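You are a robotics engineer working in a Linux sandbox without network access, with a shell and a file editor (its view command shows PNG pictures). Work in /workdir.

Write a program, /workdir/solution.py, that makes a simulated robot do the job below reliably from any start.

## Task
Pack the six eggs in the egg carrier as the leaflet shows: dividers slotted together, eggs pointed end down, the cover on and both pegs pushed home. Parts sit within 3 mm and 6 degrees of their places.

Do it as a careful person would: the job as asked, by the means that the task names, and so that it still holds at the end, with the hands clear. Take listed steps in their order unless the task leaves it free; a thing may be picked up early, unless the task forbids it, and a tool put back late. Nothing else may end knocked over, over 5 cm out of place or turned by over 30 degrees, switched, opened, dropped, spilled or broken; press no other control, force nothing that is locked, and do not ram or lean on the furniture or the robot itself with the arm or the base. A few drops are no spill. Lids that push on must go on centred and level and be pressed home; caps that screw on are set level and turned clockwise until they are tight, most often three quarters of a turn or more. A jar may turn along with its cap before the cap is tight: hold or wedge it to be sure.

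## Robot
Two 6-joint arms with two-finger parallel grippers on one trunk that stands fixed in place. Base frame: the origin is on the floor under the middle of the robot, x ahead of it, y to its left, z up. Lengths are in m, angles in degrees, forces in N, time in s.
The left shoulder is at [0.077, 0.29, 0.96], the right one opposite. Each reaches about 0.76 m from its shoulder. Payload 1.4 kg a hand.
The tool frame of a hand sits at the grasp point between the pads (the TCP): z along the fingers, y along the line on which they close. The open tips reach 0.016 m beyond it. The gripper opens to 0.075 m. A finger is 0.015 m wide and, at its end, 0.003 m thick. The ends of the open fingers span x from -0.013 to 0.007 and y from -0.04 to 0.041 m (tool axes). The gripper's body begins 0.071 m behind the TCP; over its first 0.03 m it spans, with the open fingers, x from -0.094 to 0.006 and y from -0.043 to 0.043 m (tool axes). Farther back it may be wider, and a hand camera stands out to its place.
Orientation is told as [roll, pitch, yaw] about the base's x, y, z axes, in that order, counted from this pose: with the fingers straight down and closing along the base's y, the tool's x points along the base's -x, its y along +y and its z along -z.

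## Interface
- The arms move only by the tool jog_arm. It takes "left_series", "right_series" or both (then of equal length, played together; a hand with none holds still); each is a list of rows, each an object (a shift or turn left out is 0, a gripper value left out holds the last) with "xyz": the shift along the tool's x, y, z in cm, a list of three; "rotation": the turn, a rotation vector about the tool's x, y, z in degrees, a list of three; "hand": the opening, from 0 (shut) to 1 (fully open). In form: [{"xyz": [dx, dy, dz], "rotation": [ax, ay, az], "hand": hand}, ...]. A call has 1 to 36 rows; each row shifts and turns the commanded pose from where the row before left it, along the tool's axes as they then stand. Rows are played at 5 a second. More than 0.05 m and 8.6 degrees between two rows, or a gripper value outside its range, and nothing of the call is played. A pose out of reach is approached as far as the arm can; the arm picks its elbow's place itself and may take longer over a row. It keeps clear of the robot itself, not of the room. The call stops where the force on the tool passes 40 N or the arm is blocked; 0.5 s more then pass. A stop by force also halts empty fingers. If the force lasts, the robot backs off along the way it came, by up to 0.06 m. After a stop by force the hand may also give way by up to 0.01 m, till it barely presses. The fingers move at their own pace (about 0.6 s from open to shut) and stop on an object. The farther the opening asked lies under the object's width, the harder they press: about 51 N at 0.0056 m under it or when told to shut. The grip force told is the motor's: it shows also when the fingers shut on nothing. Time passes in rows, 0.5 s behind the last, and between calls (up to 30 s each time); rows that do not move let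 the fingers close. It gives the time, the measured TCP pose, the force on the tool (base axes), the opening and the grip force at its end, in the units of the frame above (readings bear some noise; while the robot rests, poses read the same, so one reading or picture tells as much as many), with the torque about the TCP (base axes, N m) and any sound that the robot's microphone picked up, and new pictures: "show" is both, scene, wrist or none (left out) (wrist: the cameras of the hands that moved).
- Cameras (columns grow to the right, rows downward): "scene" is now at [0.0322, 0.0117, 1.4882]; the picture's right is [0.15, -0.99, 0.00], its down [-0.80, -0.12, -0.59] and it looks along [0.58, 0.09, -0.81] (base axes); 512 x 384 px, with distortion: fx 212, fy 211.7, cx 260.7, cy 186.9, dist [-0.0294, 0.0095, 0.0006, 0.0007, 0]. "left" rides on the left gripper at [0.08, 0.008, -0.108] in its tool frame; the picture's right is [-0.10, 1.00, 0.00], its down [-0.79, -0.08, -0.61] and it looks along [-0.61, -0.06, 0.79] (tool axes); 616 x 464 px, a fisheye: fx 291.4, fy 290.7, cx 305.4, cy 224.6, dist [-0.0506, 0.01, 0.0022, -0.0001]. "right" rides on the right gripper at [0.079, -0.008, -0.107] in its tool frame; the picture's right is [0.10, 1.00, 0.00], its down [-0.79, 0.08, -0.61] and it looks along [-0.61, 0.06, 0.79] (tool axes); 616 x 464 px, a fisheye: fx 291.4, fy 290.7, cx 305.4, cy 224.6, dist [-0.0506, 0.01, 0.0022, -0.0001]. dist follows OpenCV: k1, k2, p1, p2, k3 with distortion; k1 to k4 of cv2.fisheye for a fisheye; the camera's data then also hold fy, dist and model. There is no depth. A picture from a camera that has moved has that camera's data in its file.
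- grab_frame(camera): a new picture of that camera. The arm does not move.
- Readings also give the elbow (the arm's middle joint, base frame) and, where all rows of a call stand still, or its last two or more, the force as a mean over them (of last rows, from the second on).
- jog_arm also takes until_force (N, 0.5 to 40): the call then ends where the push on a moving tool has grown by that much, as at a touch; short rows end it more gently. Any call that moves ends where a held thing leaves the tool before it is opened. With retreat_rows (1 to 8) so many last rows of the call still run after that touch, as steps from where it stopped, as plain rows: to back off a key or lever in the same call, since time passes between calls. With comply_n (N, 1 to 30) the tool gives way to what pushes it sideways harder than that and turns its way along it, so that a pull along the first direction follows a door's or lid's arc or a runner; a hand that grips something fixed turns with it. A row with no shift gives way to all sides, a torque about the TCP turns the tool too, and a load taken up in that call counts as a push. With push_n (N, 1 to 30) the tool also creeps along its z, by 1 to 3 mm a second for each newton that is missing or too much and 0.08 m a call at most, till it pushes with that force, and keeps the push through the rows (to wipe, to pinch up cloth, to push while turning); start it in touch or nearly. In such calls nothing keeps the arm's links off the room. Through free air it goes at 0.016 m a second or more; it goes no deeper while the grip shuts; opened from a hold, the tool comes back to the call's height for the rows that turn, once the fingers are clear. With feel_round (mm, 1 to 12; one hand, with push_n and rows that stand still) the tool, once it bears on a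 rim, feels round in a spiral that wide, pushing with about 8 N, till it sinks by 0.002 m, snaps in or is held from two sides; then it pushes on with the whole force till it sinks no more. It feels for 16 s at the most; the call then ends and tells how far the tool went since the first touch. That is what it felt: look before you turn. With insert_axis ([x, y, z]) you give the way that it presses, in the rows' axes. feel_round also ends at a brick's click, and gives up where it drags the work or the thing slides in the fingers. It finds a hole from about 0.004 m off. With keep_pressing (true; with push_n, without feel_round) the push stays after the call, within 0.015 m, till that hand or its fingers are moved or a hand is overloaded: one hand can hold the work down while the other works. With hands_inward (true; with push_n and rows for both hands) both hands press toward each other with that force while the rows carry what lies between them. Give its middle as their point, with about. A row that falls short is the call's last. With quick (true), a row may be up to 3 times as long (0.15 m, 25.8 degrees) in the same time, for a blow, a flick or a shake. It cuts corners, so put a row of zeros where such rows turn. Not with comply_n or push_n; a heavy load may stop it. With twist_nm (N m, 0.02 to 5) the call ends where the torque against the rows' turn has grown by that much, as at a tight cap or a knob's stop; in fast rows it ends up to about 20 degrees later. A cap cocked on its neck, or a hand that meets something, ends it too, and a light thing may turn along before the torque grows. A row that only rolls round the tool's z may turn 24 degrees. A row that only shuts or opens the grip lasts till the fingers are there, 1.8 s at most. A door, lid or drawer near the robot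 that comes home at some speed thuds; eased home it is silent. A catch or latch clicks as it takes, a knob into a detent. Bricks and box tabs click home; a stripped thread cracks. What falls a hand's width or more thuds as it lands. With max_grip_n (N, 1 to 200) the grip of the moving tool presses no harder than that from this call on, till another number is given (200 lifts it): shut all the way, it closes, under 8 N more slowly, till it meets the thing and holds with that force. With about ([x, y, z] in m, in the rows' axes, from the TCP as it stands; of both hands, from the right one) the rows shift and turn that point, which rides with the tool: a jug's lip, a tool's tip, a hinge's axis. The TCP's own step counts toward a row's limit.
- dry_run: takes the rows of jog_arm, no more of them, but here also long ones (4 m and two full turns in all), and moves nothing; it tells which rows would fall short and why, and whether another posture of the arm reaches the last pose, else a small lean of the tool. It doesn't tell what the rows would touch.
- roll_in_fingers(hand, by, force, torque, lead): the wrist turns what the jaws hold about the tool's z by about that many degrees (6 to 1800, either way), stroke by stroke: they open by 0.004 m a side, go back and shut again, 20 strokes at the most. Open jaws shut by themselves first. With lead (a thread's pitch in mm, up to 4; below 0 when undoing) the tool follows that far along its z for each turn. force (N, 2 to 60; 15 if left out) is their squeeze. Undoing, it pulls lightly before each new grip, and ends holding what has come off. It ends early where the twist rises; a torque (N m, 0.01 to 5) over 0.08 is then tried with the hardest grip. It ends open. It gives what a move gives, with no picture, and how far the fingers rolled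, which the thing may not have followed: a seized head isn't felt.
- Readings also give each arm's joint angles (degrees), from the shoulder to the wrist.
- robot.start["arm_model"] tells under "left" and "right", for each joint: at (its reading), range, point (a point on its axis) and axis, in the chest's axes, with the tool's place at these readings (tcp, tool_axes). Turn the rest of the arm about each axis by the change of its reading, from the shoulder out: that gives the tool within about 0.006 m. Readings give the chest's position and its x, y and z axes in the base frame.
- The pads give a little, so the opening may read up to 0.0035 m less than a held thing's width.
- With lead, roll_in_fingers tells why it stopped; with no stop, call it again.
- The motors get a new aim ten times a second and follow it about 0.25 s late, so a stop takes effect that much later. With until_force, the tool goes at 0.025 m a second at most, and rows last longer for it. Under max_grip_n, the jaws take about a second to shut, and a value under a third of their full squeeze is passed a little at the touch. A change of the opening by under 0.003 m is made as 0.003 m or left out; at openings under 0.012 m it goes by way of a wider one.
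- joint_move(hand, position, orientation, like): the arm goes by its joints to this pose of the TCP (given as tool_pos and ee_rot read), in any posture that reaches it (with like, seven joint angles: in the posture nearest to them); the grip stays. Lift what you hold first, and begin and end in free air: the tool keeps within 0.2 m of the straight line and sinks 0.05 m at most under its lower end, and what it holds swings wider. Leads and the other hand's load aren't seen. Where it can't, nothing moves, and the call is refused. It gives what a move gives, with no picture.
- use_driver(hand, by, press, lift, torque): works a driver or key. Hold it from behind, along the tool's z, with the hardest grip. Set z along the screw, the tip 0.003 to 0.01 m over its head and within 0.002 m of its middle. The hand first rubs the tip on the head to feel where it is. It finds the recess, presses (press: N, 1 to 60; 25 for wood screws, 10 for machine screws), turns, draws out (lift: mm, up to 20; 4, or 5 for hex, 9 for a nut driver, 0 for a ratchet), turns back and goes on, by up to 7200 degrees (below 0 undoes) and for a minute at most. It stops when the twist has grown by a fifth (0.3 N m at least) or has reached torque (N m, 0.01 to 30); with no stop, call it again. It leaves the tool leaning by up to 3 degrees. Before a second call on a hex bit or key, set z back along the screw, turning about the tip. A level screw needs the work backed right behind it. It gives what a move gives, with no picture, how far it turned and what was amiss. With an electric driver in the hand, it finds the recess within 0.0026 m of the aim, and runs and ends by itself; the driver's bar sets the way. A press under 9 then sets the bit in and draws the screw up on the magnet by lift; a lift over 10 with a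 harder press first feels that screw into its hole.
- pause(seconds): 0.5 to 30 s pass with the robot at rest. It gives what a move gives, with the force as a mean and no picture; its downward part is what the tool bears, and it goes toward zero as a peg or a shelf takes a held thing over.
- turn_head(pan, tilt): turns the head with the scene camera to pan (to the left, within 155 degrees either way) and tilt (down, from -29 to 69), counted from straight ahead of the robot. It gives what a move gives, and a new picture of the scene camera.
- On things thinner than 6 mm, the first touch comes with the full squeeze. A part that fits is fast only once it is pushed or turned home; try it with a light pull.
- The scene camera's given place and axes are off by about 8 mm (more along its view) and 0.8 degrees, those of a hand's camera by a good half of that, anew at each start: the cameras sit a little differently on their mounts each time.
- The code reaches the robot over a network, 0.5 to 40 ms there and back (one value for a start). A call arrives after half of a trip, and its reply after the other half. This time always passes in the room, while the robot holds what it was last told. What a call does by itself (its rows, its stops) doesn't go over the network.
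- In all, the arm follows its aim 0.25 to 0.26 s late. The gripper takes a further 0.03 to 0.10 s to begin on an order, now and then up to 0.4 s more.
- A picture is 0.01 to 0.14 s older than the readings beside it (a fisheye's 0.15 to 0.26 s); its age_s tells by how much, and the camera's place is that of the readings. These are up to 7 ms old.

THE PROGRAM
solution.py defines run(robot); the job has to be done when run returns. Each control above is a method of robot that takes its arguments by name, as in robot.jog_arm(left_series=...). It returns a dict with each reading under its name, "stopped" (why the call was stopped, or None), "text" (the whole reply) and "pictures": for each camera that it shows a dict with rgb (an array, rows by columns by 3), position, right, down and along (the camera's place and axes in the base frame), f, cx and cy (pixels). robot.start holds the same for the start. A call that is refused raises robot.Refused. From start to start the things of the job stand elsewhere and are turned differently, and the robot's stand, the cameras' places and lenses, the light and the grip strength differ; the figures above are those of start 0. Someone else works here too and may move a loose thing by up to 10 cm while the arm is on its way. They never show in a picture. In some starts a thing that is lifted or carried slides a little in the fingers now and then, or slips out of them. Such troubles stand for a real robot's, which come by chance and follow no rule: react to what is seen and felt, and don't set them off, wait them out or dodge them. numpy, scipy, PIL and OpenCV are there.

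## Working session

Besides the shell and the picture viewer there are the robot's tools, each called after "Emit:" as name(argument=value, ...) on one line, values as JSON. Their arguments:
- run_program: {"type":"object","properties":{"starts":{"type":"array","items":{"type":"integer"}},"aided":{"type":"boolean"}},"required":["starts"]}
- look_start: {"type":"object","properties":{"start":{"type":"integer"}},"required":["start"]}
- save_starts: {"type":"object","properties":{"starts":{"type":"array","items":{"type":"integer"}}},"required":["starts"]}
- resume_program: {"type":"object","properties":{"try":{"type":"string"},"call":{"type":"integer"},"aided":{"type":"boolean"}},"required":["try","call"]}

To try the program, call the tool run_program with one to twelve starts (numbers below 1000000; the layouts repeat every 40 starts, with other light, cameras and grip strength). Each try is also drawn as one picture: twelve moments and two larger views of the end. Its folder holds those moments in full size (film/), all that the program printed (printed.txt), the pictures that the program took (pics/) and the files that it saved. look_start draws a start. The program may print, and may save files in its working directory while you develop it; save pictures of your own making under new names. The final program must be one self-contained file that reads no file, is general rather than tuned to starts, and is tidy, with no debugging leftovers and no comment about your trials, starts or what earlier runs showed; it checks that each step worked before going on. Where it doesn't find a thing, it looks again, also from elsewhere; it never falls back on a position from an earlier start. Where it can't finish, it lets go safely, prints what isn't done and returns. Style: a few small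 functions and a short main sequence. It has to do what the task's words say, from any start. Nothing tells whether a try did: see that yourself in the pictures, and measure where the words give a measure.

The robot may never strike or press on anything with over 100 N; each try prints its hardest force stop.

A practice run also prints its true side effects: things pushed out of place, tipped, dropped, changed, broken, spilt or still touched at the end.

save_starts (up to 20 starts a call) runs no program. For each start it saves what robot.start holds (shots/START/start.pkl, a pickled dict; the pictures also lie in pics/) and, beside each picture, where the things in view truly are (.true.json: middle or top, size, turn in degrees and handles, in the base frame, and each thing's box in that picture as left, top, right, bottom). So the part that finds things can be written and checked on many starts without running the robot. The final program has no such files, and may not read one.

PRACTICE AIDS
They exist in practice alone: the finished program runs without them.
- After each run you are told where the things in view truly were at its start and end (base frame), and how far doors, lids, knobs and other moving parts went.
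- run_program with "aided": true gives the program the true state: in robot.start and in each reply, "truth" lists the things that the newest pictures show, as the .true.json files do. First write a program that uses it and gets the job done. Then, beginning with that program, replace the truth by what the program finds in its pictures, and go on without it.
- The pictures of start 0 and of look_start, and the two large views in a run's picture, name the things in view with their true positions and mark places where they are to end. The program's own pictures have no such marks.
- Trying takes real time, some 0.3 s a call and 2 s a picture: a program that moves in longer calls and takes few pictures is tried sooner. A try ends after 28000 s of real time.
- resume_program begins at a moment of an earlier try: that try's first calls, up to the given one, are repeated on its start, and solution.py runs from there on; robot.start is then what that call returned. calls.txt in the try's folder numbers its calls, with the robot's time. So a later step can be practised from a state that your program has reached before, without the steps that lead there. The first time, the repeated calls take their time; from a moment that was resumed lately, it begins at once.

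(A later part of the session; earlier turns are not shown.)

```bash
cd /workdir; cat src/70_handling.py src/80_steps.py src/90_main.py
```

```text
# ---------------------------------------------------------------- picking and putting

PAD = np.array([-2.0, 0.0, 8.0])


class Lost(Failed):
    """A thing is not where it was believed to be."""

    def __init__(self, thing):
        super().__init__(f"the {thing.name} is not where it was")
        self.thing = thing.original


def grips(point, orientations):
    """Tool poses that put the middle of the pads on a point."""
    return shift(*point) @ orientations @ shift(*-PAD)


def shallow(thing, eye):
    """Whether a small thing is seen so flatly that its place on the ground cannot be told."""
    return thing.shape.radius < 30 and (eye - thing.middle)[2] < 0.47 * norm(eye - thing.middle)


def see(cell, view, thing, reach, least=0.5):
    """Updates a thing's pose from a view. What a hand holds can only slide and turn between the pads.

    One picture tells a small thing's distance badly, so that changes only as far as it has also moved sideways.
    """
    start, middle = thing.pose, thing.middle
    if isinstance(thing.bearer, Arm):
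        plane = thing.bearer.pose @ shift(*PAD) @ turn("x", 90.0)
        score = locate(view, thing, reach, 0 if thing.shape.radius < 30 else reach, cell.things, (0.4, 0.4), plane)
    elif shallow(thing, view.eye):
        score = locate(view, thing, reach, 0, cell.things, frame=shift(*middle - view.eye) @ view.pose)
    else:
        score = locate(view, thing, reach, 30 * reach / thing.shape.radius, cell.things)
    if score < least:
        thing.pose = start
        raise Lost(thing)
    if thing.shape.radius < 30:
        moved, ray = thing.middle - middle, (thing.middle - view.eye) / norm(thing.middle - view.eye)
        most = 0.7 + 2 * norm(np.cross(moved, ray))
        thing.pose = shift(*ray * (np.clip(moved @ ray, -most, most) - moved @ ray)) @ thing.pose


def hidden(blocker, thing, pose, eye):
    """How much of a thing at a pose lies behind the blocker."""
    sights = apply(pose @ shift(*thing.shape.middle), corners((-10, -10, -10), (10, 10, 20), (2, 2, 2)))
    return blocker.hides(sights, eye).mean()


def picking_cost(cell, arm, thing, grasps, opening):
    """What each grasp costs. The hand should not reach far past the thing, where the leaflet leans."""
    tools = thing.pose @ grasps
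    x, _, z = np.moveaxis(apply(tools, np.concatenate(fingers(opening) + HOUSINGS)[::3]), -1, 0)
    beyond = (x - 0.45 * (z - TABLE)).max(-1) - max(thing.middle[0] + 30, cell.tray.middle[0] + 150)
    unseen = np.array([hidden(cell.deck, thing, thing.pose, eye) for eye in (tools @ arm.mount)[:, :3, 3]])
    return cell.cost(arm, tools, opening, [thing.original], 40) + np.maximum(beyond, 0) / 3 + 40 * unseen


def choose(cell, arm, thing, grasps, seats, openings, penalty=0.0):
    """The cheapest grasp and seat in the carrier for a thing, after their cost. Both are relative poses.

    The penalty may depend on the seat (rows) and the grasp (columns).
    """
    if arm.held:
        grasps, costs = inv(thing.local)[None], np.zeros((len(seats), 1))
    else:
        costs = np.zeros((len(seats), 1)) + picking_cost(cell, arm, thing, grasps, openings[0]) + penalty
    able = costs < costs.min() + 25
    tools = cell.carrier.pose @ seats[:, None] @ grasps
    costs[able] += cell.cost(arm, tools[able], openings[1], [thing.original], 50)
    for i, j in zip(*np.nonzero(able & (costs < costs[able].min() + 5))):
        costs[i, j] += 5 * hidden(cell.carrier, thing, cell.carrier.pose @ seats[i], (tools[i, j] @ arm.mount)[:3, 3])
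    seat, grasp = np.unravel_index(np.where(able, costs, np.inf).argmin(), costs.shape)
    return costs[seat, grasp], arm, grasps[grasp], seats[seat]


def cheapest(plans, thing):
    cost, *plan = min(plans, key=lambda plan: plan[0])
    if cost >= 1000:
        raise Failed(f"the {thing.name} or its place is out of reach")
    return plan


def approach(cell, arm, thing, grasp, opening):
    """Brings the open fingers round a thing, guided by the hand's camera."""
    landmark = thing.bearer if thing.name == "divider" and thing.bearer else thing
    cell.park(cell.other(arm))
    if shallow(thing, (thing.pose @ grasp @ arm.mount)[:3, 3]):
        cell.watch(arm, thing.middle, None, 55, 210)
        see(cell, *cell.look(arm), thing, 22)
    cell.travel(arm, raised(thing.pose @ grasp, 50.0), opening)
    see(cell, *cell.look(arm), landmark, 22)
    for lift in (22.0, 0.0, 0.0, 0.0):
        arm.slide(raised(thing.pose @ grasp, lift), within=0.6 + lift / 20)
        see(cell, *cell.look(arm), landmark, 6, 0.35)
        if norm((inv(thing.pose @ grasp) @ arm.pose)[:3, 3] * (0.5, 1, 0.5)) < 0.9:
            break


def take(cell, arm, thing, grasp, widths, force, opening):
    """Closes the fingers on a thing; they have to end up between the two widths apart."""
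    approach(cell, arm, thing, grasp, opening)
    arm.shut(force)
    if not widths[0] < arm.width < widths[1]:
        withdraw(arm, opening)
        raise Lost(thing)
    thing.taken_from = thing.pose
    arm.hold(thing)
    thing.local = shift(y=-apply(thing.local @ grasp, PAD[None])[0, 1]) @ thing.local
    thing.local = squared(thing.local) if thing.shape is not EGG else thing.local


def squared(local):
    """A flat-sided thing's pose in the hand once the pads have turned it parallel to them."""
    axes = np.concatenate([local[:3, :3].T, -local[:3, :3].T])
    axis = axes[axes[:, 1].argmax()]
    twist = Rotation.align_vectors([(0, 1, 0)], [axis])[0].as_rotvec(degrees=True)
    return shift(*PAD) @ to_pose(np.r_[0, 0, 0, twist]) @ shift(*-PAD) @ local


def withdraw(arm, opening, bearer=None, lift=45.0):
    """Lets go and lifts the hand clear."""
    arm.relax()
    arm.open(opening, bearer)
    arm.slide(shift(z=lift) @ arm.pose, step=7, tries=0)


def inspect(cell, arm, thing, observer, reach):
    """Sees where the carrier stands and how a thing sits; the observer's camera adds a view from the side."""
    carrier, views = cell.carrier, cell.look(*filter(None, (arm, observer)))
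    first, second = (thing, carrier) if thing.shape is COVER else (carrier, thing)
    see(cell, views[0], first, reach)
    freedom = {carrier: (carrier.pose, np.array([2, 2, 2, 0.5, 0.5, 1])), thing: (thing.pose, np.full(6, reach / 16 if observer else 0.2))}
    if observer:
        twin = first.copy()
        locate(views[1], twin, 10, 2, cell.things, (2.5, 0.7))
        views[1].pose = first.pose @ inv(twin.pose) @ views[1].pose
        freedom[views[1]] = carrier.pose, np.repeat([2, 0.5], 3)
    if len(views[-1].outline(second, cell.things)[0]) > 30:
        if reach > 5 or views[-1].agreement(second, cell.things) < 0.4:
            see(cell, views[-1], second, reach, 0.3)
    fit(views, freedom, cell.things)


def put(cell, arm, seat, way, opening, observer=None):
    """Seats the held thing. The seat is relative to the carrier, and the way to it is a list of offsets from the seat."""
    thing = arm.held

    def tool_for(offset):
        return cell.carrier.pose @ seat @ offset @ inv(thing.local)

    cell.park(cell.other(arm))
    cell.travel(arm, shift(z=15.0) @ tool_for(way[0]))
    if observer:
        cell.watch(observer, thing.middle - (0, 0, 30), None, 35, 250)
    for _ in range(4):
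        inspect(cell, arm, thing, observer, 16)
        passed = []
        try:
            for offset in way:
                arm.slide(tool_for(offset), step=4, within=0.6, most=8)
                inspect(cell, arm, thing, observer, 5)
                error = between(arm.pose, tool_for(offset))
                if max(norm(error[:3]), norm(error[3:])) > 4:
                    break
                passed.append(offset)
        finally:
            if len(passed) < len(way):
                arm.relax()
                for offset in passed[::-1] or way[:1]:
                    arm.slide(tool_for(offset), tries=0)
        if len(passed) == len(way):
            withdraw(arm, opening, cell.carrier)
            return inspect(cell, arm, thing, observer, 8)
    raise Failed(f"the {thing.name} does not go into its place")


def approve(thing, seat):
    """Marks a thing as done if it was last seen in its seat."""
    centre = shift(*thing.shape.middle)
    error = to_step(inv(seat @ centre) @ thing.local @ centre) * (thing.name != "divider", 1, 1, 1, 1, thing.shape is not EGG)
    if norm(error[:3]) > 2.8 or norm(error[3:]) > 5:
        raise Failed(f"the {thing.name} does not sit right")
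    thing.seated = True
    if thing.name == "divider":
        thing.local = seat


# ---------------------------------------------------------------- the steps of the job

def drag_plans(cell):
    """Ways for the carrier (as poses, with a cost) to a free place between the tray and the cover, lying crosswise."""
    carrier, (tray_x, tray_y, _) = cell.carrier, cell.tray.middle
    start = np.r_[carrier.pose[:2, 3], heading(carrier.pose)]
    outline = carrier.shape.points[carrier.shape.points[:, 2] < 45][::6] + (0, 0, 5)
    ticks, plans = np.linspace(0, 1, 25)[:, None], []
    for dx, dy, yaw in product((0, 25), (0, 25, 50), (-115, -90, -65, 65, 90, 115)):
        way = np.array([max(tray_x - 35, 330) + dx, max(tray_y + 240, 0) + dy, yaw]) - start
        way[2] = (way[2] + 180) % 360 - 180
        for pace in ((1, 1, 1), (0.5, 0.5, 2.5), (2, 0.4, 2), (0.4, 2, 2), (2, 2, 0.5))[:5 * (abs(way[2]) < 110)]:
            poses = flat(*(start + way * ticks ** np.array(pace)).T)
            gaps = cell.distance(apply(poses, outline), [carrier, *cell.riders(carrier)]).min(1)
            cost = 60 / max(gaps[3:].min() - 4, 0.01) + (dx + dy) / 15 + abs(abs(yaw) - 90) / 8 + abs(way[2]) / 60
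            plans.append((cost + 0.2 * (pace != (1, 1, 1)), poses))
    return sorted(plans, key=lambda plan: plan[0])[:12]


def plan_drag(cell):
    """The best arm, grasp of a post, the post's width in that grasp and way for the carrier."""
    best = (1000, None)
    for (cost, poses), arm, end, yaw in product(drag_plans(cell), cell.free_arms(), (98, -98), range(0, 360, 90)):
        for pitch in (0, 15, 28, 40):
            grasp, width = grips((end, 0, 92), aimed(yaw, pitch)), 10 if yaw % 180 else 28
            total = cost + pitch / 20 + arm.strain(np.r_[poses, shift(z=55.0) @ poses[[0, -1]]] @ grasp).max()
            if total < best[0]:
                best = total, (arm, grasp, width, poses)
    if best[1] is None:
        raise Failed("the carrier cannot be brought within reach")
    return best[1]


def bring_carrier(cell):
    """Slides the carrier by a post to where both hands reach all of it."""
    arm, grasp, width, poses = plan_drag(cell)
    if norm(between(poses[0], poses[-1]) * (1, 1, 1, 0, 0, 2)) < 30:
        return
    take(cell, arm, cell.carrier, grasp, (width - 4, width + 2), 40, width + 26)
    height = shift(z=cell.carrier.pose[2, 3] - TABLE)
    for pose in poses[2::2]:
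        arm.slide(height @ pose @ inv(cell.carrier.local), step=12, tries=0, most=20)
    withdraw(arm, width + 26)
    cell.carrier.pose = level(cell.carrier.pose)
    see(cell, *cell.look(arm), cell.carrier, 16)


def either_way(seat):
    return seat @ turn("z", np.array([0.0, 180.0]))


def plan_divider(cell, divider, seat):
    """Far dividers are taken with the hand rolled; they stand parallel to the pads once they are out of the rack."""
    arm, asides = cell.left, (0,) if divider.shape is LONG else (14, -14)
    yaw, pitch, roll, aside = options((0, 180), (0, 10, 20), range(-26, 27, 2), asides)
    grasps, upright = (turn("z", yaw) @ grips((aside, 0, 22), aimed(0, pitch, r)) for r in (roll, 0))
    costs = arm.strain(divider.pose @ grasps) + arm.strain(raised(divider.pose @ grasps, 30.0))
    costs = costs + np.abs(roll) + pitch / 10 + [
        cell.cost(arm, cell.carrier.pose @ flip @ upright, 14, [divider], 60) for flip in either_way(seat)]
    flip, best = np.unravel_index(costs.argmin(), costs.shape)
    return cheapest([(costs.min(), arm, grasps[best], either_way(seat)[flip])], divider)


def fit_divider(cell):
    """Takes the next divider from the rack and slots it into the carrier."""
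    slot, divider = next((slot, divider) for slot, divider in enumerate(cell.dividers) if not divider.seated)
    arm, grasp, seat = plan_divider(cell, divider, DIVIDER_SEATS[slot])
    if not arm.held:
        take(cell, arm, divider, grasp, (0.8, 10), 8 if abs(grasp[1, 2]) > 0.05 else 30, 20)
        if divider not in cell.things:
            cell.rack.shape = rack_shape(range(slot + 1, 3))
            cell.things.append(divider)
        arm.slide(raised(arm.pose, 14.0), step=3, tries=8, within=2, most=30)
        arm.shut(30)
    if divider.shape is LONG:
        across = np.sign(np.sin(2 * np.radians(heading(cell.carrier.pose) - bearing(cell.right, cell.carrier.middle))))
        way = [shift(z=z) @ turn("z", across * swing) for z, swing in ((45, 35), (29, 15), (29, 0), (-1.5, 0))]
    else:
        way = [shift(x, 0, z) @ turn("y", tilt)
               for x, z, tilt in ((-2.5, 36, 6), (-2.5, 25.5, 6), (0.7, 25.5, 6), (0.5, 17, 0), (0, -1.5, 0))]
    put(cell, arm, seat, way, 14, cell.right)
    approve(divider, seat)


def plan_egg(cell, arm, egg, cup):
    plans, seats = [], cup @ turn("z", np.arange(0, 360, 7.5))
    yaw = bearing(arm, egg.middle) - heading(egg.pose) + np.arange(-90, 91, 15)
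    for pitch in (12, 22, 30, 37, 43):
        grasps = grips((0, 0, 31), aimed(yaw, pitch)) @ shift(-1.5, 0, -3.0)
        costs = picking_cost(cell, arm, egg, grasps, 60)
        plans.append(choose(cell, arm, egg, grasps[[costs.argmin()]], seats, (60, 45), pitch / 15))
    return min(plans, key=lambda plan: plan[0])


def pack_egg(cell):
    """Stands an egg in the farthest empty cup as it stood before, pointed end down."""
    cup = max(cell.vacant("egg", EGG_SEATS), key=lambda cup: norm((cell.carrier.pose @ cup)[:3, 3] - cell.right.root))
    eggs = {arm: arm.held or min(cell.loose("egg"), key=lambda egg: norm(egg.middle - arm.root) + norm(egg.middle - cell.carrier.middle))
            for arm in [arm for arm in cell.arms if arm.held] or cell.arms}
    arm, grasp, seat = cheapest([plan_egg(cell, arm, egg, cup) for arm, egg in eggs.items()], cell.loose("egg")[0])
    if not arm.held:
        take(cell, arm, eggs[arm], grasp, (38, 46), 12, 60)
        arm.slide(shift(z=20.0) @ arm.pose, step=7, tries=0)
    put(cell, arm, seat, shift(z=np.array([42, 12, 0.0])), 47)
    approve(eggs[arm], seat)


def plan_cover(cell):
    yaw, pitch = options((0, 180), (0, 10, 20, -10))
    grasps, seats = grips((0, 0, 46), aimed(yaw, pitch)), either_way(COVER_SEAT)
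    return cheapest([choose(cell, cell.left, cell.cover, grasps, seats, (40, 35), np.abs(pitch) / 10)], cell.cover)


def fit_cover(cell):
    """Lowers the cover over the posts."""
    arm, grasp, seat = plan_cover(cell)
    if not arm.held:
        take(cell, arm, cell.cover, grasp, (12, 18), 45, 40)
        arm.slide(shift(z=25.0) @ arm.pose, tries=0)
    put(cell, arm, seat, shift(z=np.array([66, 40, 33, 22, -1.0])), 35, cell.right)
    approve(cell.cover, seat)
    cell.carrier.shape = closed_shape(cell.cover.local)
    cell.things = [thing for thing in cell.things if thing.bearer is not cell.carrier]


def peg_grasps(askew, pitches):
    """Grasps of a peg's head, across it or lengthwise above the shank, and a penalty for each."""
    side, askew, pitch = options((0, 90, 180, 270), askew, pitches)
    lengthwise = side % 180 > 0
    height = 3.5 + 5.5 * lengthwise + 10 * np.sin(np.radians(pitch)) + 7.6 * np.cos(np.radians(pitch))
    grasps = grips((-17 + lengthwise, 0, height), aimed(side + askew, pitch))
    return grasps, 2 * lengthwise + np.abs(askew) / 4 + (pitch / 20) ** 2


def plan_entry(cell, peg, entry):
    grasps, penalty = peg_grasps((0,), (0, 12, 22))
    arms = [peg.bearer] if peg.bearer in cell.arms else cell.arms
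    return min((choose(cell, arm, peg, grasps, entry[None], (34, 24), penalty) for arm in arms), key=lambda plan: plan[0])


def plan_relay(cell, peg, entry):
    """A way to lay the peg on the cover such that one of the hands can put it in from there."""
    x, y, yaw = options((-50, 50), (-42, 42), range(0, 360, 30))
    seats = shift(x, y, 78.0) @ turn("z", yaw)
    grasps, penalty = peg_grasps((0, -14, 14, -28, 28), (0, 12, 22, 32, 42, 51))
    later = np.array([[plan_entry(cell, peg.copy(cell.carrier.pose @ seat @ inv(peg.pose)), entry)[0]] for seat in seats])
    arms = [peg.bearer] if peg.bearer in cell.arms else cell.arms
    return min((choose(cell, arm, peg, grasps, seats, (38, 26), penalty + later) for arm in arms), key=lambda plan: plan[0])


def enter_peg(cell, peg, entry):
    """Puts a peg's tip through a post. One that lies awkwardly is first laid on the cover and taken anew."""
    for relay in (True, False)[int(plan_entry(cell, peg, entry)[0] < 20):]:
        plan = plan_relay if relay else plan_entry
        arm, grasp, seat = cheapest([plan(cell, peg, entry)], peg)
        if not arm.held:
            take(cell, arm, peg, grasp, (10, 20), 25, 36)
            arm.slide(raised(arm.pose, 25.0), step=7, tries=0)
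            arm, _, seat = cheapest([plan(cell, peg, entry)], peg)
        way = [(0, 14), (0, 0.5)] if relay else [(-24, 12), (-22, 0.5), (-10, 0.3), (0, 0)]
        put(cell, arm, seat, [shift(x, 0, z) for x, z in way], arm.width + 8)


def plan_pinch(cell, peg, home):
    yaw, pitch = options((90, 270), (0, 10, 20, 30))
    height = 14 + 10 * np.sin(np.radians(pitch)) + 7.6 * np.cos(np.radians(pitch))
    pinches = home @ grips((-15, 0, height), aimed(yaw, pitch))
    costs = np.array([cell.cost(arm, cell.carrier.pose @ pinches, 74, [peg], 45) + pitch / 10 for arm in cell.arms])
    arm, best = np.unravel_index(costs.argmin(), costs.shape)
    return cheapest([(costs.min(), cell.arms[arm], pinches[best])], peg)


def push_peg_home(cell, peg, home):
    """Squeezes the peg's head against its post, so that the carrier is not pushed about."""
    arm, pinch = plan_pinch(cell, peg, home)
    for _ in range(3):
        approach(cell, arm, cell.carrier, pinch, 75)
        arm.shut(60)
        span = arm.width
        withdraw(arm, span + 20)
        if 24 < span < 29.5:
            peg.local = home
            return inspect(cell, arm, peg, None, 8)
        pinch = shift(z=2.0 if span > 24 else -2.0) @ pinch
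    raise Lost(peg)


def fit_peg(cell):
    """Puts the next peg into the post that suits it best, and pushes it home."""
    peg = min(cell.loose("peg"), key=lambda peg: (peg.bearer is None, norm(peg.middle - cell.right.root)))
    seats = cell.vacant("peg", PEG_SEATS)
    begun = [seat for seat in seats if norm(between(cell.carrier.pose @ seat @ shift(-9.0), peg.pose) * (1, 1, 1, 0.5, 0.5, 0.5)) < 14]
    seat = begun[0] if begun else min(seats, key=lambda seat: plan_entry(cell, peg, seat @ shift(-15.0))[0])
    if peg.bearer in cell.arms or not begun:
        enter_peg(cell, peg, seat @ shift(-15.0))
    push_peg_home(cell, peg, seat)
    approve(peg, seat)


# ---------------------------------------------------------------- the job

STEPS = [("finding the parts", survey), ("bringing the carrier near", bring_carrier),
         *[(f"divider {n} of 3", fit_divider) for n in (1, 2, 3)], *[(f"egg {n} of 6", pack_egg) for n in range(1, 7)],
         ("the cover", fit_cover), *[(f"peg {n} of 2", fit_peg) for n in (1, 2)]]


def recover(cell, trouble):
    """Lifts the hands clear and finds out anew where things are."""
    lost = trouble.thing if isinstance(trouble, Lost) else None
    for arm in cell.arms:
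        if arm.has_dropped() or arm.held is cell.carrier:
            lost = arm.held
            withdraw(arm, arm.span + 12)
        elif arm.pose[2, 3] < TABLE + 130:
            arm.relax()
            arm.slide(raised(arm.pose, 40.0), step=7, tries=0)
    if lost and lost.bearer not in cell.arms:
        refind(cell, lost)
    if lost is cell.carrier:
        bring_carrier(cell)


def complete(cell, step):
    """Does a step; after trouble it looks again and takes the step up from where things then are."""
    trouble = None
    for _ in range(5):
        try:
            if trouble:
                recover(cell, trouble)
            return step(cell)
        except Failed as new:
            trouble = new
    raise trouble
```

```bash
cd /workdir; for f in mk.sh harness.py job.py lg.sh sub.py dbg.py tr.py ld.py lib.py ba3.py t7.py t5.py t9.py; do echo "## $f"; cat dev/$f; done; python3 tab.py | head -50
```

```text
## mk.sh
#!/bin/bash
# mk.sh [run ck]: writes the dev wrapper; prints the call to resume from
R=None
if [ -n "$1" ]; then R="'/workdir/runs/$1/ck_$2.pkl'"
python3 - <<P
import pickle
d='/workdir/runs/$1/';n=int([l for l in open(d+'log.txt') if l.rstrip().endswith('CHECKPOINT $2')][0].split()[0])
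print('resume call',n+len(open(d+'calls.txt').readlines())-len(pickle.load(open(d+'rec.pkl','rb'))[1]))
P
fi
cat > /workdir/solution.py <<F
import sys;sys.path.insert(0,'/workdir/dev')
def run(robot):
    import harness,job
    harness.main(robot,job.body,$R)
F
## harness.py
"""Dev harness: runs the real code with logging, overlays and checkpoints."""
import lib,os,pickle,time,traceback,sys
from lib import *
from rec import Recorder
SH={k:getattr(lib,k) for k in('CARRIER','COVER','PEG','TRAY','EGG','LONG','SHORT','DECK')}
class P(pickle.Pickler):
    def persistent_id(s,o):
        if isinstance(o,Recorder):return 'robot'
        for k,v in SH.items():
            if o is v:return k
class U(pickle.Unpickler):
    robot=None
    def persistent_load(s,k):return s.robot if k=='robot' else SH[k]
R=None;depth=0;IM=[]
def n():return len(R.log)
LOG=None
def log(*a):
    global LOG
    if LOG is None:LOG=open('log.txt','w')
    print('%4d'%n(),'  '*depth,*a,file=LOG,flush=True)
def f3(v):return '['+' '.join('%.1f'%x for x in v)+']'
def note(*a):print(n(),*a)
def checkpoint(cell,name):
    with open(f'ck_{name}.pkl','wb') as f:P(f).dump(cell)
    log('CHECKPOINT',name)
def wrap(name,after=None,before=None,obj=lib):
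    fn=getattr(obj,name)
    def w(*a,**k):
        global depth
        st=before(*a,**k) if before else None
        depth+=1
        try:r=fn(*a,**k)
        except Failed as e:
            depth-=1
            if not hasattr(e,'told'):e.told=1;log('FAILED in',name,':',e);note(STEP[0],'/',name,':',e)
            raise
        depth-=1
        if after:after(st,r,*a,**k)
        return r
    setattr(obj,name,w)
last={};STEP=['']
def instrument():
    loc=lib.locate
    def locate(view,thing,*a,**k):
        r=loc(view,thing,*a,**k);last['score']=r;last['pose']=thing.pose;return r
    lib.locate=locate
    see=lib.see
    def see2(cell,view,thing,*a,**k):
        p=thing.pose
        try:return see(cell,view,thing,*a,**k)
        finally:
            t=thing.copy();t.pose=last['pose']
            log('see',view.arm.side[0],thing.name,'%.2f'%last['score'],'moved',f3(between(p,t.pose)))
            im=draw(view,[t],cell.things,sc=1.0,text='%d %s %.2f'%(n(),thing.name,last['score']))
            os.makedirs('dbg',exist_ok=True);Image.fromarray(im).save('dbg/%04d_%s_%s.jpg'%(n(),view.arm.side[0],thing.name),quality=88)
    lib.see=see2
    wrap('slide',lambda st,r,arm,goal,*a,**k:log('slide',arm.side[0],'%d calls'%(n()-st[0]),'way',f3(between(st[1],goal)[:3]),'err',f3(between(goal,arm.pose)),'lead',f3(arm.lead[:3])),lambda arm,*a,**k:(n(),arm.pose),lib.Arm)
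    wrap('shut',lambda st,r,arm,*a,**k:log('shut',arm.side[0],'%.1f'%arm.width),None,lib.Arm)
    wrap('travel',lambda st,r,cell,arm,goal,*a,**k:log('travel',arm.side[0],f3(goal[:3,3]),'q',arm.joints.round()),None,lib.Cell)
    wrap('inspect',lambda st,r,cell,arm,t,*a,**k:log('=>',t.name,f3((inv(cell.carrier.pose)@t.pose)[:3,3]),'ypr',f3(Rotation.from_matrix((inv(cell.carrier.pose)@t.pose)[:3,:3]).as_euler('ZYX',degrees=True)),*(('grip',f3(t.local[:3,3])) if arm.held else ()),'F',f3(R.log[-3 if R.log[-2][0]=='grab_frame' else -2][2][arm.side+'_force'])))
    for nm in('take','put','refind','approve','push_peg_home','recover','bring_carrier'):
        if hasattr(lib,nm):wrap(nm,None,lambda *a,nm=nm,**k:log(nm.upper(),*[x.name for x in a if isinstance(x,Thing)]))
def main(robot,body,resume=None):
    global R
    R=Recorder(robot);instrument();t=time.process_time()
    try:
        if resume:
            u=U(open(resume,'rb'));u.robot=R;cell=u.load()
            if cell.at>=12:cell.carrier.shape=closed_shape(cell.cover.local)
            if not hasattr(cell,'deck'):cell.deck=Thing('deck',DECK,np.eye(4));cell.things.append(cell.deck)
        else:cell=None
        body(R,cell)
    except Exception as e:traceback.print_exc(file=LOG);print("EXC",repr(e))
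    finally:R.save();print('cpu %.0f'%(time.process_time()-t))
## job.py
import lib,harness as H
from lib import *
def body(robot,cell):
    if cell is None:cell=Cell(robot);cell.at=0
    while cell.at<len(STEPS):
        name,step=STEPS[cell.at];H.log('#####',name);H.STEP[0]=name;lib.complete(cell,step);cell.at+=1
        if cell.at==1:H.log(*[t.name[:3]+H.f3(t.pose[:3,3]) for t in cell.things])
        H.checkpoint(cell,str(cell.at))
    for arm in cell.arms:cell.park(arm)
## lg.sh
#!/bin/bash
# lg.sh run from [to]: the log between two call numbers
awk -v a=$2 -v b=${3:-99999} '$1+0>=a && $1+0<=b && $1 ~ /^[0-9]+$/' /workdir/runs/$1/log.txt | grep -v CHEAPEST | sed 's/  */ /g; s/-0\.0/0/g; s/0\.0/0/g' | cut -c1-140
## sub.py
def sub(f,a,b):
    f='/workdir/'+f;s=open(f).read();assert s.count(a)==1,(f,a,s.count(a));open(f,'w').write(s.replace(a,b))
def cut(f,a,b,new):
    f='/workdir/'+f;s=open(f).read();i=s.index(a);j=s.index(b,i+1) if b else len(s);open(f,'w').write(s[:i]+new+s[j:])
## dbg.py
import sys,glob,os
from PIL import Image
import numpy as np
run,cols=sys.argv[1],int(sys.argv[2]);fs=[]
for a in sys.argv[3:]:
    if '-' in a and a[0].isdigit():
        lo,hi=a.split('-');hi,_,pat=hi.partition(':');fs+=[f for f in sorted(glob.glob(f'/workdir/runs/{run}/dbg/*{pat}*.jpg')) if int(lo)<=int(os.path.basename(f)[:4])<=int(hi)]
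    else:fs+=sorted(glob.glob(f'/workdir/runs/{run}/dbg/*{a}*.jpg'))
ims=[Image.open(f) for f in fs];w,h=ims[0].size
W=Image.new('RGB',(w*cols,h*((len(ims)+cols-1)//cols)))
for i,m in enumerate(ims):W.paste(m,((i%cols)*w,(i//cols)*h))
if W.size[0]>1900:W=W.resize((1900,int(W.size[1]*1900/W.size[0])),Image.LANCZOS)
W.save('/workdir/pics/m.png');print(len(ims))
## tr.py
"""true poses of parts relative to the carrier, from the last aided frame that shows them"""
import pickle,sys,numpy as np
st,log=pickle.load(open(f'/workdir/runs/{sys.argv[1]}/rec.pkl','rb'));pat=sys.argv[2] if sys.argv[2:] else '';prev={}
for i,(n,k,d) in enumerate(log):
    T=d.get('truth') or []
    if n!='grab_frame':continue
    C=[t for t in T if t['name']=='egg carrier']
    if not C:continue
    c=np.array(C[0]['centre'])*1000;a=np.radians(C[0]['yaw']);R=np.array([[np.cos(a),np.sin(a),0],[-np.sin(a),np.cos(a),0],[0,0,1]])
    r=[]
    for t in T:
        p=R@(np.array(t['centre'])*1000-(c[0],c[1],740))
        if t is not C[0] and pat in t['name'] and abs(p[0])<150 and abs(p[1])<75:r.append('%s(%.0f,%.0f,%.0f t%s y%.0f)'%(t['name'].split()[-1][:3],*p,t.get('tilt'),t['yaw']-C[0]['yaw']))
    s=' '.join(r)
    if s!=prev and r:print(i+1,s)
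    prev=s
## ld.py
from lib import *
import harness as H
def load(run,ck):
    u=H.U(open(f'/workdir/runs/{run}/ck_{ck}.pkl','rb'));u.robot=None;return u.load()
def views(run,cell,want=None):
    r=Replay(f'/workdir/runs/{run}');V={};k=len(r.files)-sum(len(d['pictures']) for n,kw,d in r.log)
    for i,(n,kw,d) in enumerate(r.log):
        if 'left_width' in d:cell.left.read(d);cell.right.read(d)
        for c,p in d['pictures'].items():
            if want is None or i+1 in want:
                p=dict(p,rgb=np.array(Image.open(r.files[k]).convert('RGB')));a=getattr(cell,c);V[i+1]=View(a,p,cell.other(a));V[i+1].truth=d.get('truth')
            k+=1
    return V
## lib.py
import glob,pickle,time,json,sys,os
from PIL import Image
exec(''.join(open(f).read() for f in sorted(glob.glob('/workdir/src/*.py'))),globals())
np.set_printoptions(precision=2,suppress=True,linewidth=200)
class Fake:
    def __init__(s,start):s.start=start
def draw(view,things,others=(),sc=1.5,crop=(0,0,616,350),text=''):
    im=cv2.resize(view.rgb,None,fx=sc,fy=sc,interpolation=cv2.INTER_CUBIC)
    im=255*np.clip(im/(view.arm.white.mean()*1.45 if view.arm.white is not None else 255),0,1)**.8
    im*=cv2.resize(view.free,(im.shape[1],im.shape[0]),interpolation=0)[...,None]*.25+.75;im=im.astype(np.uint8);allp=[]
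    for t in things:
        P,D=view.outline(t,others)
        if len(P)==0:continue
        uv=view.project(P);o=view.find_edges(uv,view.normals(P,D),2);allp.append(uv)
        for (u,v),e in zip(uv,o):cv2.circle(im,(int((u+.5)*sc*4-2),int((v+.5)*sc*4-2)),4,(0,255,0) if abs(e)<1.1 else (0,120,255),-1,cv2.LINE_AA,2)
    if crop is None:
        c=allp[0].mean(0);crop=(c[0]-75,c[1]-55,c[0]+75,c[1]+55)
    im=np.ascontiguousarray(im[max(0,int(crop[1]*sc)):int(crop[3]*sc),max(0,int(crop[0]*sc)):int(crop[2]*sc)][::-1,::-1])
    cv2.putText(im,text,(3,14),0,.45,(255,255,0));return im
def sheet(ims,cols,out='/workdir/pics/m.png'):
    h=max(i.shape[0] for i in ims);w=max(i.shape[1] for i in ims)
    W=np.zeros((h*((len(ims)+cols-1)//cols),w*cols,3),np.uint8)
    for i,m in enumerate(ims): W[(i//cols)*h:(i//cols)*h+m.shape[0],(i%cols)*w:(i%cols)*w+m.shape[1]]=m
    Image.fromarray(W).save(out)
from rec import *
from truth import things as truth
def views_of(folder):
    """All views of a recorded run, without re-running the program."""
    r=Replay(folder);cell=Cell(r);V=[]
    while r.n<len(r.log):
        n,k,d=r.log[r.n];d=getattr(r,n)(**k)
        if 'left_width' in d:cell.left.read(d);cell.right.read(d)
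        for c,p in d['pictures'].items():
            a=getattr(cell,c);V.append(View(a,p,cell.other(a)));V[-1].n=r.n
    return cell,V
def prep(folder):
    cell,V=views_of(folder)
    for a,W in((cell.left,V[:4]),(cell.right,V[4:8])):a.white=measure_table_colour(W);fit_mount(a,W)
    for v in V:v.refresh()
    return cell,V
## ba3.py
from ld import *
import sys
def fields(Q,kind):
    x,y,z=Q.T;ax,ay=np.abs(x),np.abs(y);e=lambda a,b:np.abs(a-b)<.05;F={}
    X=lambda m:np.c_[m*np.sign(x),0*x,0*x];Y=lambda m:np.c_[0*x,m*np.sign(y),0*x];Z=lambda m:np.c_[0*x,0*x,m*1.]
    if kind=='carrier':
        cup=e(z,20)&(ax<90)&(ay<55);c=np.c_[np.round(x/62)*62,np.sign(y)*31,z]
        F={'outX':X(e(ax,103)&(z<44.1)),'outY':Y(e(ay,70)),'inX':X(e(ax,93)&(z<44.1)),'inY':Y(e(ay,62)),'wallZ':Z(e(z,44)),'botZ':Z(e(z,0)),
           'postOut':X(e(ax,103)&(z>44.1)),'postIn':X(e(ax,93)&(z>44.1)),'postY':Y(e(ay,14)),'postZ':Z(z>96),'holeZ':Z((z>77)&(z<89)&(ay<7.1)),'cupR':cup[:,None]*(Q-c)/17}
    elif kind=='peg':
        U=lambda m:np.c_[m*1.,0*x,0*x]
        F={'headIn':U(e(x,-9.4)),'headY':Y(e(ay,6.6)),'headZ':Z(e(z,19.6)),'shY':Y(e(ay,6)&(x<18)&(x>-9)),'shZ':Z(e(z,7)&(x>-9)&(x<18)),'tipZ':Z(e(z,7)&(x>18))*((x-18)/7)[:,None],'tipY':Y((x>18)&(x<24.99))*((x-18)/7)[:,None]}
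    else:
        F={'plateX':X(e(ax,126)),'plateY':Y(e(ay,70)&(z>26)),'underZ':Z(e(z,27)),'handX':X(e(ax,45)&(ay<9)),'handY':Y(e(ay,8)&(ax<46)),'handZ':Z(e(z,56)),'slotIn':X(e(ax,91.5)&(ay<16)),'slotOut':X(e(ax,104.5)&(ay<16)),'slotY':Y(e(ay,15.5)&(ax>91)&(ax<105)),'skirtZ':Z(e(z,0))}
    return F
def rows(v,t,o):
    P,D=v.outline(t,o);uv=v.project(P);N=v.normals(P,D);e=v.find_edges(uv,N,3);g=np.isfinite(e);P,uv,N,e=P[g],uv[g],N[g],e[g]
    d=lambda P2:((v.project(P2)-uv)*N).sum(1)*100
    J=np.array([d(apply(t.pose@to_pose(np.eye(6)[k]*.01)@inv(t.pose),P)) for k in range(6)]).T
    r=uv-v.centre;th=norm(r,axis=1)/291;F=fields(apply(inv(t.pose),P),t.name)
    L=np.array([(r*N).sum(1)*.01,N[:,0],N[:,1],(r*N).sum(1)*th**2*.01]+[d(P+.01*f@t.pose[:3,:3].T) for f in F.values()]).T
    return J,L,e,['f%','cx','cy','k1%']+list(F)
def solve(R,mask):
    x=np.zeros(R[0][1].shape[1]);ps=[np.zeros(6) for r in R]
    for sc in(2,1.5,1,.7,.7,.5,.5,.5):
        A=np.eye(len(x))*.3;b=np.zeros(len(x));Hs=[]
        for (J,L,e,_),p in zip(R,ps):
            L=L*mask;w=1/(1+((e-J@p-L@x)/sc)**2);Hh=np.linalg.solve((J.T*w)@J+1e-3*np.eye(6),(J.T*w));Lr=L-J@(Hh@L);er=e-J@(Hh@e);A+=(Lr.T*w)@Lr;b+=(Lr.T*w)@er;Hs.append(Hh)
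        x=np.linalg.solve(A,b);ps=[Hh@(e-(L*mask)@x) for Hh,(J,L,e,_) in zip(Hs,R)]
    res=np.concatenate([e-J@p-(L*mask)@x for (J,L,e,_),p in zip(R,ps)])
    print('   med %.3f inl %.3f'%(np.median(np.abs(res)),np.mean(np.abs(res)<.7)),*['%s %.2f'%(n,a) for n,a,m in zip(R[0][3],x,mask) if m])
if __name__=='__main__':
 for run,ck,lo,hi in(('013_start22',2,100,411),('013_start37',2,100,300)):
  cell=load(run,ck);V=views(run,cell,range(lo,hi))
  for side in('left','right'):
    R=[]
    for n,v in V.items():
        if v.arm.side==side and v.share(cell.carrier)>.4 and norm(v.eye-cell.carrier.middle)<330:
            t=cell.carrier.copy();s=locate(v,t,10,3,(),(2.5,.7))
            if s>.6:R.append(rows(v,t,()))
    print(run,side,len(R))
    if R:
        k=R[0][1].shape[1]
        for m in(np.zeros(k),np.arange(k)<4,np.arange(k)>=4,np.ones(k)):solve(R,m*1.)
## t7.py
from t5 import *
st=pickle.load(open('/workdir/shots/0/start.pkl','rb'))
def fake_cell(s):
    cell=Cell(Fake(st));cell.things+=true_things(s);cell.carrier,cell.cover,cell.rack,cell.tray=cell.things[1:5]
    for a,y in((cell.left,420),(cell.right,-320)):a.joints=inverse(a.root,flat(260,y,0,250)@aimed(0,10))[0]
    return cell
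if __name__=='__main__':
 for s in range(40):
    cell=fake_cell(s);t=time.time()
    try:arm,g,w,P=plan_drag(cell)
    except Failed as e:print(s,e);continue
    o=CARRIER.points[CARRIER.points[:,2]<45]+(0,0,5);gp=cell.distance(apply(P,o),[cell.carrier]).min(1)
    print(s,len(cell.things),arm.side,w,'pitch %.0f'%np.degrees(np.arccos(-g[2,2])),P[0,:2,3],'%.0f'%heading(P[0]),P[-1,:2,3],'%.0f'%heading(P[-1]),'gap0 %.0f min %.0f'%(gp[0],gp.min()),'strain %.1f'%arm.strain(P@g).max(),'hand %.0f'%cell.gap(arm,P@g,w+26,[cell.carrier]).min(),'%.1fs'%(time.time()-t))
## t5.py
from lib import *
def calib(s):
    cell,V=prep(f'/workdir/runs/008_start{s}');t=truth(s)['egg carrier'][0];C=flat(*np.array(t['centre'][:2])*1000,t['yaw']);S=[]
    for v in V:
        c=Thing('c',CARRIER,C)
        if v.at(v.free,v.project(apply(C,CARRIER.points))).mean()<.55:continue
        if locate(v,c,50,12,slack=(10,3))>.75:S.append((v,inv(v.pose)@c.pose))
    P,m=fit_offsets([cell.left,cell.right],S)
    for v in V:v.refresh()
    print(s,between(C,P),m.round(1))
    return cell,V,P,C
def true_things(s):
    T=truth(s);mm=lambda t:np.array(t['centre'][:2])*1000;L=mm(T['long divider'][0]);x0,y0=L-(163,515)
    out=[Thing('carrier',CARRIER,flat(*mm(T['egg carrier'][0]),T['egg carrier'][0]['yaw'])),Thing('cover',COVER,flat(*mm(T['carrier cover'][0]),T['carrier cover'][0]['yaw'])),
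      Thing('rack',rack_shape((0,1,2)),flat(L[0]+50,L[1],-90)),Thing('tray',TRAY,flat(x0+37.5,y0-75,90))]
    out+=[Thing('egg',EGG,flat(*mm(t),0,t['foot_top_z'][0]*1000-740)) for t in T['brown egg']]+[Thing('peg',PEG,flat(*mm(t),t['yaw']+180)) for t in T['locking peg']]
    return out
if __name__=='__main__':
  ims=[]
  for s in(0,14,16):
    cell,V,P,C=calib(s);T=true_things(s)
    for v in(V[0],V[1],V[4],V[7]):
        r=[]
        for t in T:
            g=t.pose
            if v.at(v.free,v.project(apply(g,t.shape.points))).mean()<.5:continue
            a=locate(v,t,15,5,T,(2.5,.7));r.append('%s %.2f'%(t.name,a)+str(between(g,t.pose)[:3].round().astype(int)))
        print('  ',*r);ims.append(draw(v,T,T,sc=1.0))
        T=true_things(s)
  sheet(ims,3)
## t9.py
from t8 import *
for s in map(int,sys.argv[1:]) if sys.argv[1:] else range(40):
    cell=fake_cell(s);C=cell.carrier;C.pose=plan_drag(cell)[3][-1];r=['%d (%d,%d)'%(s,*C.pose[:2,3])]
    cell.things=[t for t in cell.things if t.name not in('egg','cover')];C.shape=closed_shape(shift(z=44.))
    homes=list(turn('z',np.array([0,180.]))@shift(96,0,78)@turn('z',180.));t0=time.time()
    for peg in cell.all('peg'):
        P=[plan_entry(cell,peg,h@shift(-15.)) for h in homes];i=int(np.argmin([p[0] for p in P]));c,arm,g,seat=P[i];h=homes.pop(i)
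        if c>20:
            c,arm,g,seat=plan_relay(cell,peg,h@shift(-15.));r.append('RELAY c%d '%c+desc(arm,peg.pose@g)+' y%d'%heading(g@DOWN));peg.bearer,peg.local=C,seat
            c,arm,g,seat=plan_entry(cell,peg,h@shift(-15.))
        r.append('c%d '%c+desc(arm,C.pose@seat@g)+' y%d'%heading(g@DOWN));peg.bearer,peg.local=C,h@shift(-15.)
        a,p=plan_pinch(cell,peg,h);r.append('P '+desc(a,C.pose@p))
    print(' | '.join(r),'%.0fs'%(time.time()-t0))
--- 0
   egg carrier 0.507 0.103 0.791 y50 t0 {(0.206, 0.14, 0.102)} 
   long divider 0.560 0.390 0.760 y-90 t0 {(0.184, 0.003, 0.024)} 
   short divider 0.610 0.390 0.760 y-90 t0 | 0.660 0.390 0.760 y-90 t0 {(0.122, 0.003, 0.024)} 
   brown egg 0.397 -0.125 0.774 y-90 t0 | 0.472 -0.125 0.774 y-90 t0 | 0.397 -0.200 0.774 y-90 t0 | 0.472 -0.200 0.774 y-90 t0 | 0.397 -0.275 0.774 y-90 t0 | 0.472 -0.275 0.774 y-90 t0 {(0.043, 0.043, 0.056)} 
   carrier cover 0.416 0.412 0.768 y-94 t0 {(0.252, 0.14, 0.056)} 
   locking peg 0.740 -0.022 0.750 y-47 t0 | 0.579 -0.261 0.750 y-110 t0 {(0.05, 0.014, 0.02)} 
--- 1
   egg carrier 0.532 0.185 0.791 y-123 t0 {(0.206, 0.14, 0.102)} 
   long divider 0.510 0.490 0.760 y-90 t0 {(0.184, 0.003, 0.024)} 
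   short divider 0.560 0.490 0.760 y-90 t0 | 0.610 0.490 0.760 y-90 t0 {(0.122, 0.003, 0.024)} 
   brown egg 0.347 -0.025 0.774 y-90 t0 | 0.534 -0.038 0.768 y23 t0 | 0.347 -0.100 0.774 y-90 t0 | 0.422 -0.100 0.774 y-90 t0 | 0.412 -0.253 0.768 y-151 t0 | 0.422 -0.175 0.774 y-90 t0 {(0.043, 0.043, 0.056)} 
   carrier cover 0.389 0.484 0.768 y80 t0 {(0.252, 0.14, 0.056)} 
   locking peg 0.617 -0.010 0.750 y119 t0 | 0.517 -0.190 0.750 y-58 t0 {(0.05, 0.014, 0.02)} 
--- 2
   egg carrier 0.479 0.166 0.791 y-172 t0 {(0.206, 0.14, 0.102)} 
   long divider 0.460 0.440 0.760 y-90 t0 {(0.184, 0.003, 0.024)} 
   short divider 0.510 0.440 0.760 y-90 t0 | 0.560 0.440 0.760 y-90 t0 {(0.122, 0.003, 0.024)} 
   brown egg 0.297 -0.075 0.774 y-90 t0 | 0.517 0.012 0.768 y145 t0 | 0.297 -0.150 0.774 y-90 t0 | 0.372 -0.150 0.774 y-90 t0 | 0.297 -0.225 0.774 y-90 t0 | 0.372 -0.225 0.774 y-90 t0 {(0.043, 0.043, 0.056)} 
   carrier cover 0.319 0.429 0.768 y-111 t0 {(0.252, 0.14, 0.056)} 
   locking peg 0.496 -0.078 0.750 y77 t0 | 0.475 -0.248 0.750 y-75 t0 {(0.05, 0.014, 0.02)} 
   leaflet 0.742 0.047 0.873 y-98 t0 {(0.42, 0.193, 0.265)} 
--- 3
   egg carrier 0.399 -0.029 0.791 y-21 t0 {(0.206, 0.14, 0.102)} 
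   long divider 0.460 0.290 0.760 y-90 t0 {(0.184, 0.003, 0.024)} 
   short divider 0.510 0.290 0.760 y-90 t0 | 0.560 0.290 0.760 y-90 t0 {(0.122, 0.003, 0.024)} 
   brown egg 0.297 -0.225 0.774 y-90 t0 | 0.372 -0.225 0.774 y-90 t0 | 0.297 -0.300 0.774 y-90 t0 | 0.372 -0.300 0.774 y-90 t0 | 0.297 -0.375 0.774 y-90 t0 | 0.372 -0.375 0.774 y-90 t0 {(0.043, 0.043, 0.056)} 
   carrier cover 0.315 0.404 0.768 y-104 t0 {(0.252, 0.14, 0.056)} 
   locking peg 0.587 -0.150 0.750 y50 t0 | 0.448 -0.393 0.750 y-95 t0 {(0.05, 0.014, 0.02)} 
--- 4
   egg carrier 0.553 0.156 0.791 y-52 t0 {(0.206, 0.14, 0.102)} 
   long divider 0.560 0.440 0.760 y-90 t0 {(0.184, 0.003, 0.024)} 
   short divider 0.610 0.440 0.760 y-90 t0 | 0.660 0.440 0.760 y-90 t0 {(0.122, 0.003, 0.024)} 
   brown egg 0.397 -0.075 0.774 y-90 t0 | 0.472 -0.075 0.774 y-90 t0 | 0.397 -0.150 0.774 y-90 t0 | 0.472 -0.150 0.774 y-90 t0 | 0.397 -0.225 0.774 y-90 t0 | 0.472 -0.225 0.774 y-90 t0 {(0.043, 0.043, 0.056)} 
   carrier cover 0.411 0.432 0.768 y85 t0 {(0.252, 0.14, 0.056)} 
   locking peg 0.653 -0.041 0.750 y-86 t0 | 0.614 -0.177 0.750 y-70 t0 {(0.05, 0.014, 0.02)} 
--- 5
   egg carrier 0.494 0.030 0.791 y169 t0 {(0.206, 0.14, 0.102)} 
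   long divider 0.560 0.340 0.760 y-90 t0 {(0.184, 0.003, 0.024)} 
   short divider 0.610 0.340 0.760 y-90 t0 | 0.660 0.340 0.760 y-90 t0 {(0.122, 0.003, 0.024)} 
   brown egg 0.397 -0.175 0.774 y-90 t0 | 0.472 -0.175 0.774 y-90 t0 | 0.397 -0.250 0.774 y-90 t0 | 0.472 -0.250 0.774 y-90 t0 | 0.560 -0.407 0.768 y106 t0 | 0.472 -0.325 0.774 y-90 t0 {(0.043, 0.043, 0.056)} 
   carrier cover 0.443 0.294 0.768 y-93 t0 {(0.252, 0.14, 0.056)} 
   locking peg 0.543 -0.101 0.750 y73 t0 | 0.588 -0.234 0.750 y-88 t0 {(0.05, 0.014, 0.02)} 
--- 6
   egg carrier 0.554 0.059 0.791 y-145 t0 {(0.206, 0.14, 0.102)} 
   long divider 0.560 0.390 0.760 y-90 t0 {(0.184, 0.003, 0.024)} 
   short divider 0.610 0.390 0.760 y-90 t0 | 0.660 0.390 0.760 y-90 t0 {(0.122, 0.003, 0.024)} 
   brown egg 0.397 -0.125 0.774 y-90 t0 | 0.472 -0.125 0.774 y-90 t0 | 0.397 -0.200 0.774 y-90 t0 | 0.472 -0.200 0.774 y-90 t0 | 0.397 -0.275 0.774 y-90 t0 | 0.472 -0.275 0.774 y-90 t0 {(0.043, 0.043, 0.056)} 
   carrier cover 0.437 0.427 0.768 y-100 t0 {(0.252, 0.14, 0.056)} 
   locking peg 0.563 -0.133 0.750 y-105 t0 | 0.564 -0.266 0.750 y135 t0 {(0.05, 0.014, 0.02)} Traceback (most recent call last):
  File "/workdir/tab.py", line 12, in <module>
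    print('  ',n, ' | '.join('%.3f %.3f %.3f y%d t%d'%(*t['centre'],t['yaw'],t['tilt']) for t in l), set(tuple(t['size']) for t in l), set(k for t in l for k in t)-{'name','centre','size','yaw','tilt','foot_top_z','box'} or '')
    ~~~~~^^^^^^^^^^^^^^^^^^^^^^^^^^^^^^^^^^^^^^^^^^^^^^^^^^^^^^^^^^^^^^^^^^^^^^^^^^^^^^^^^^^^^^^^^^^^^^^^^^^^^^^^^^^^^^^^^^^^^^^^^^^^^^^^^^^^^^^^^^^^^^^^^^^^^^^^^^^^^^^^^^^^^^^^^^^^^^^^^^^^^^^^^^^^^^^^^^^^^^^^^^^^^^^^^^^^^^^^^^
BrokenPipeError: [Errno 32] Broken pipe
```

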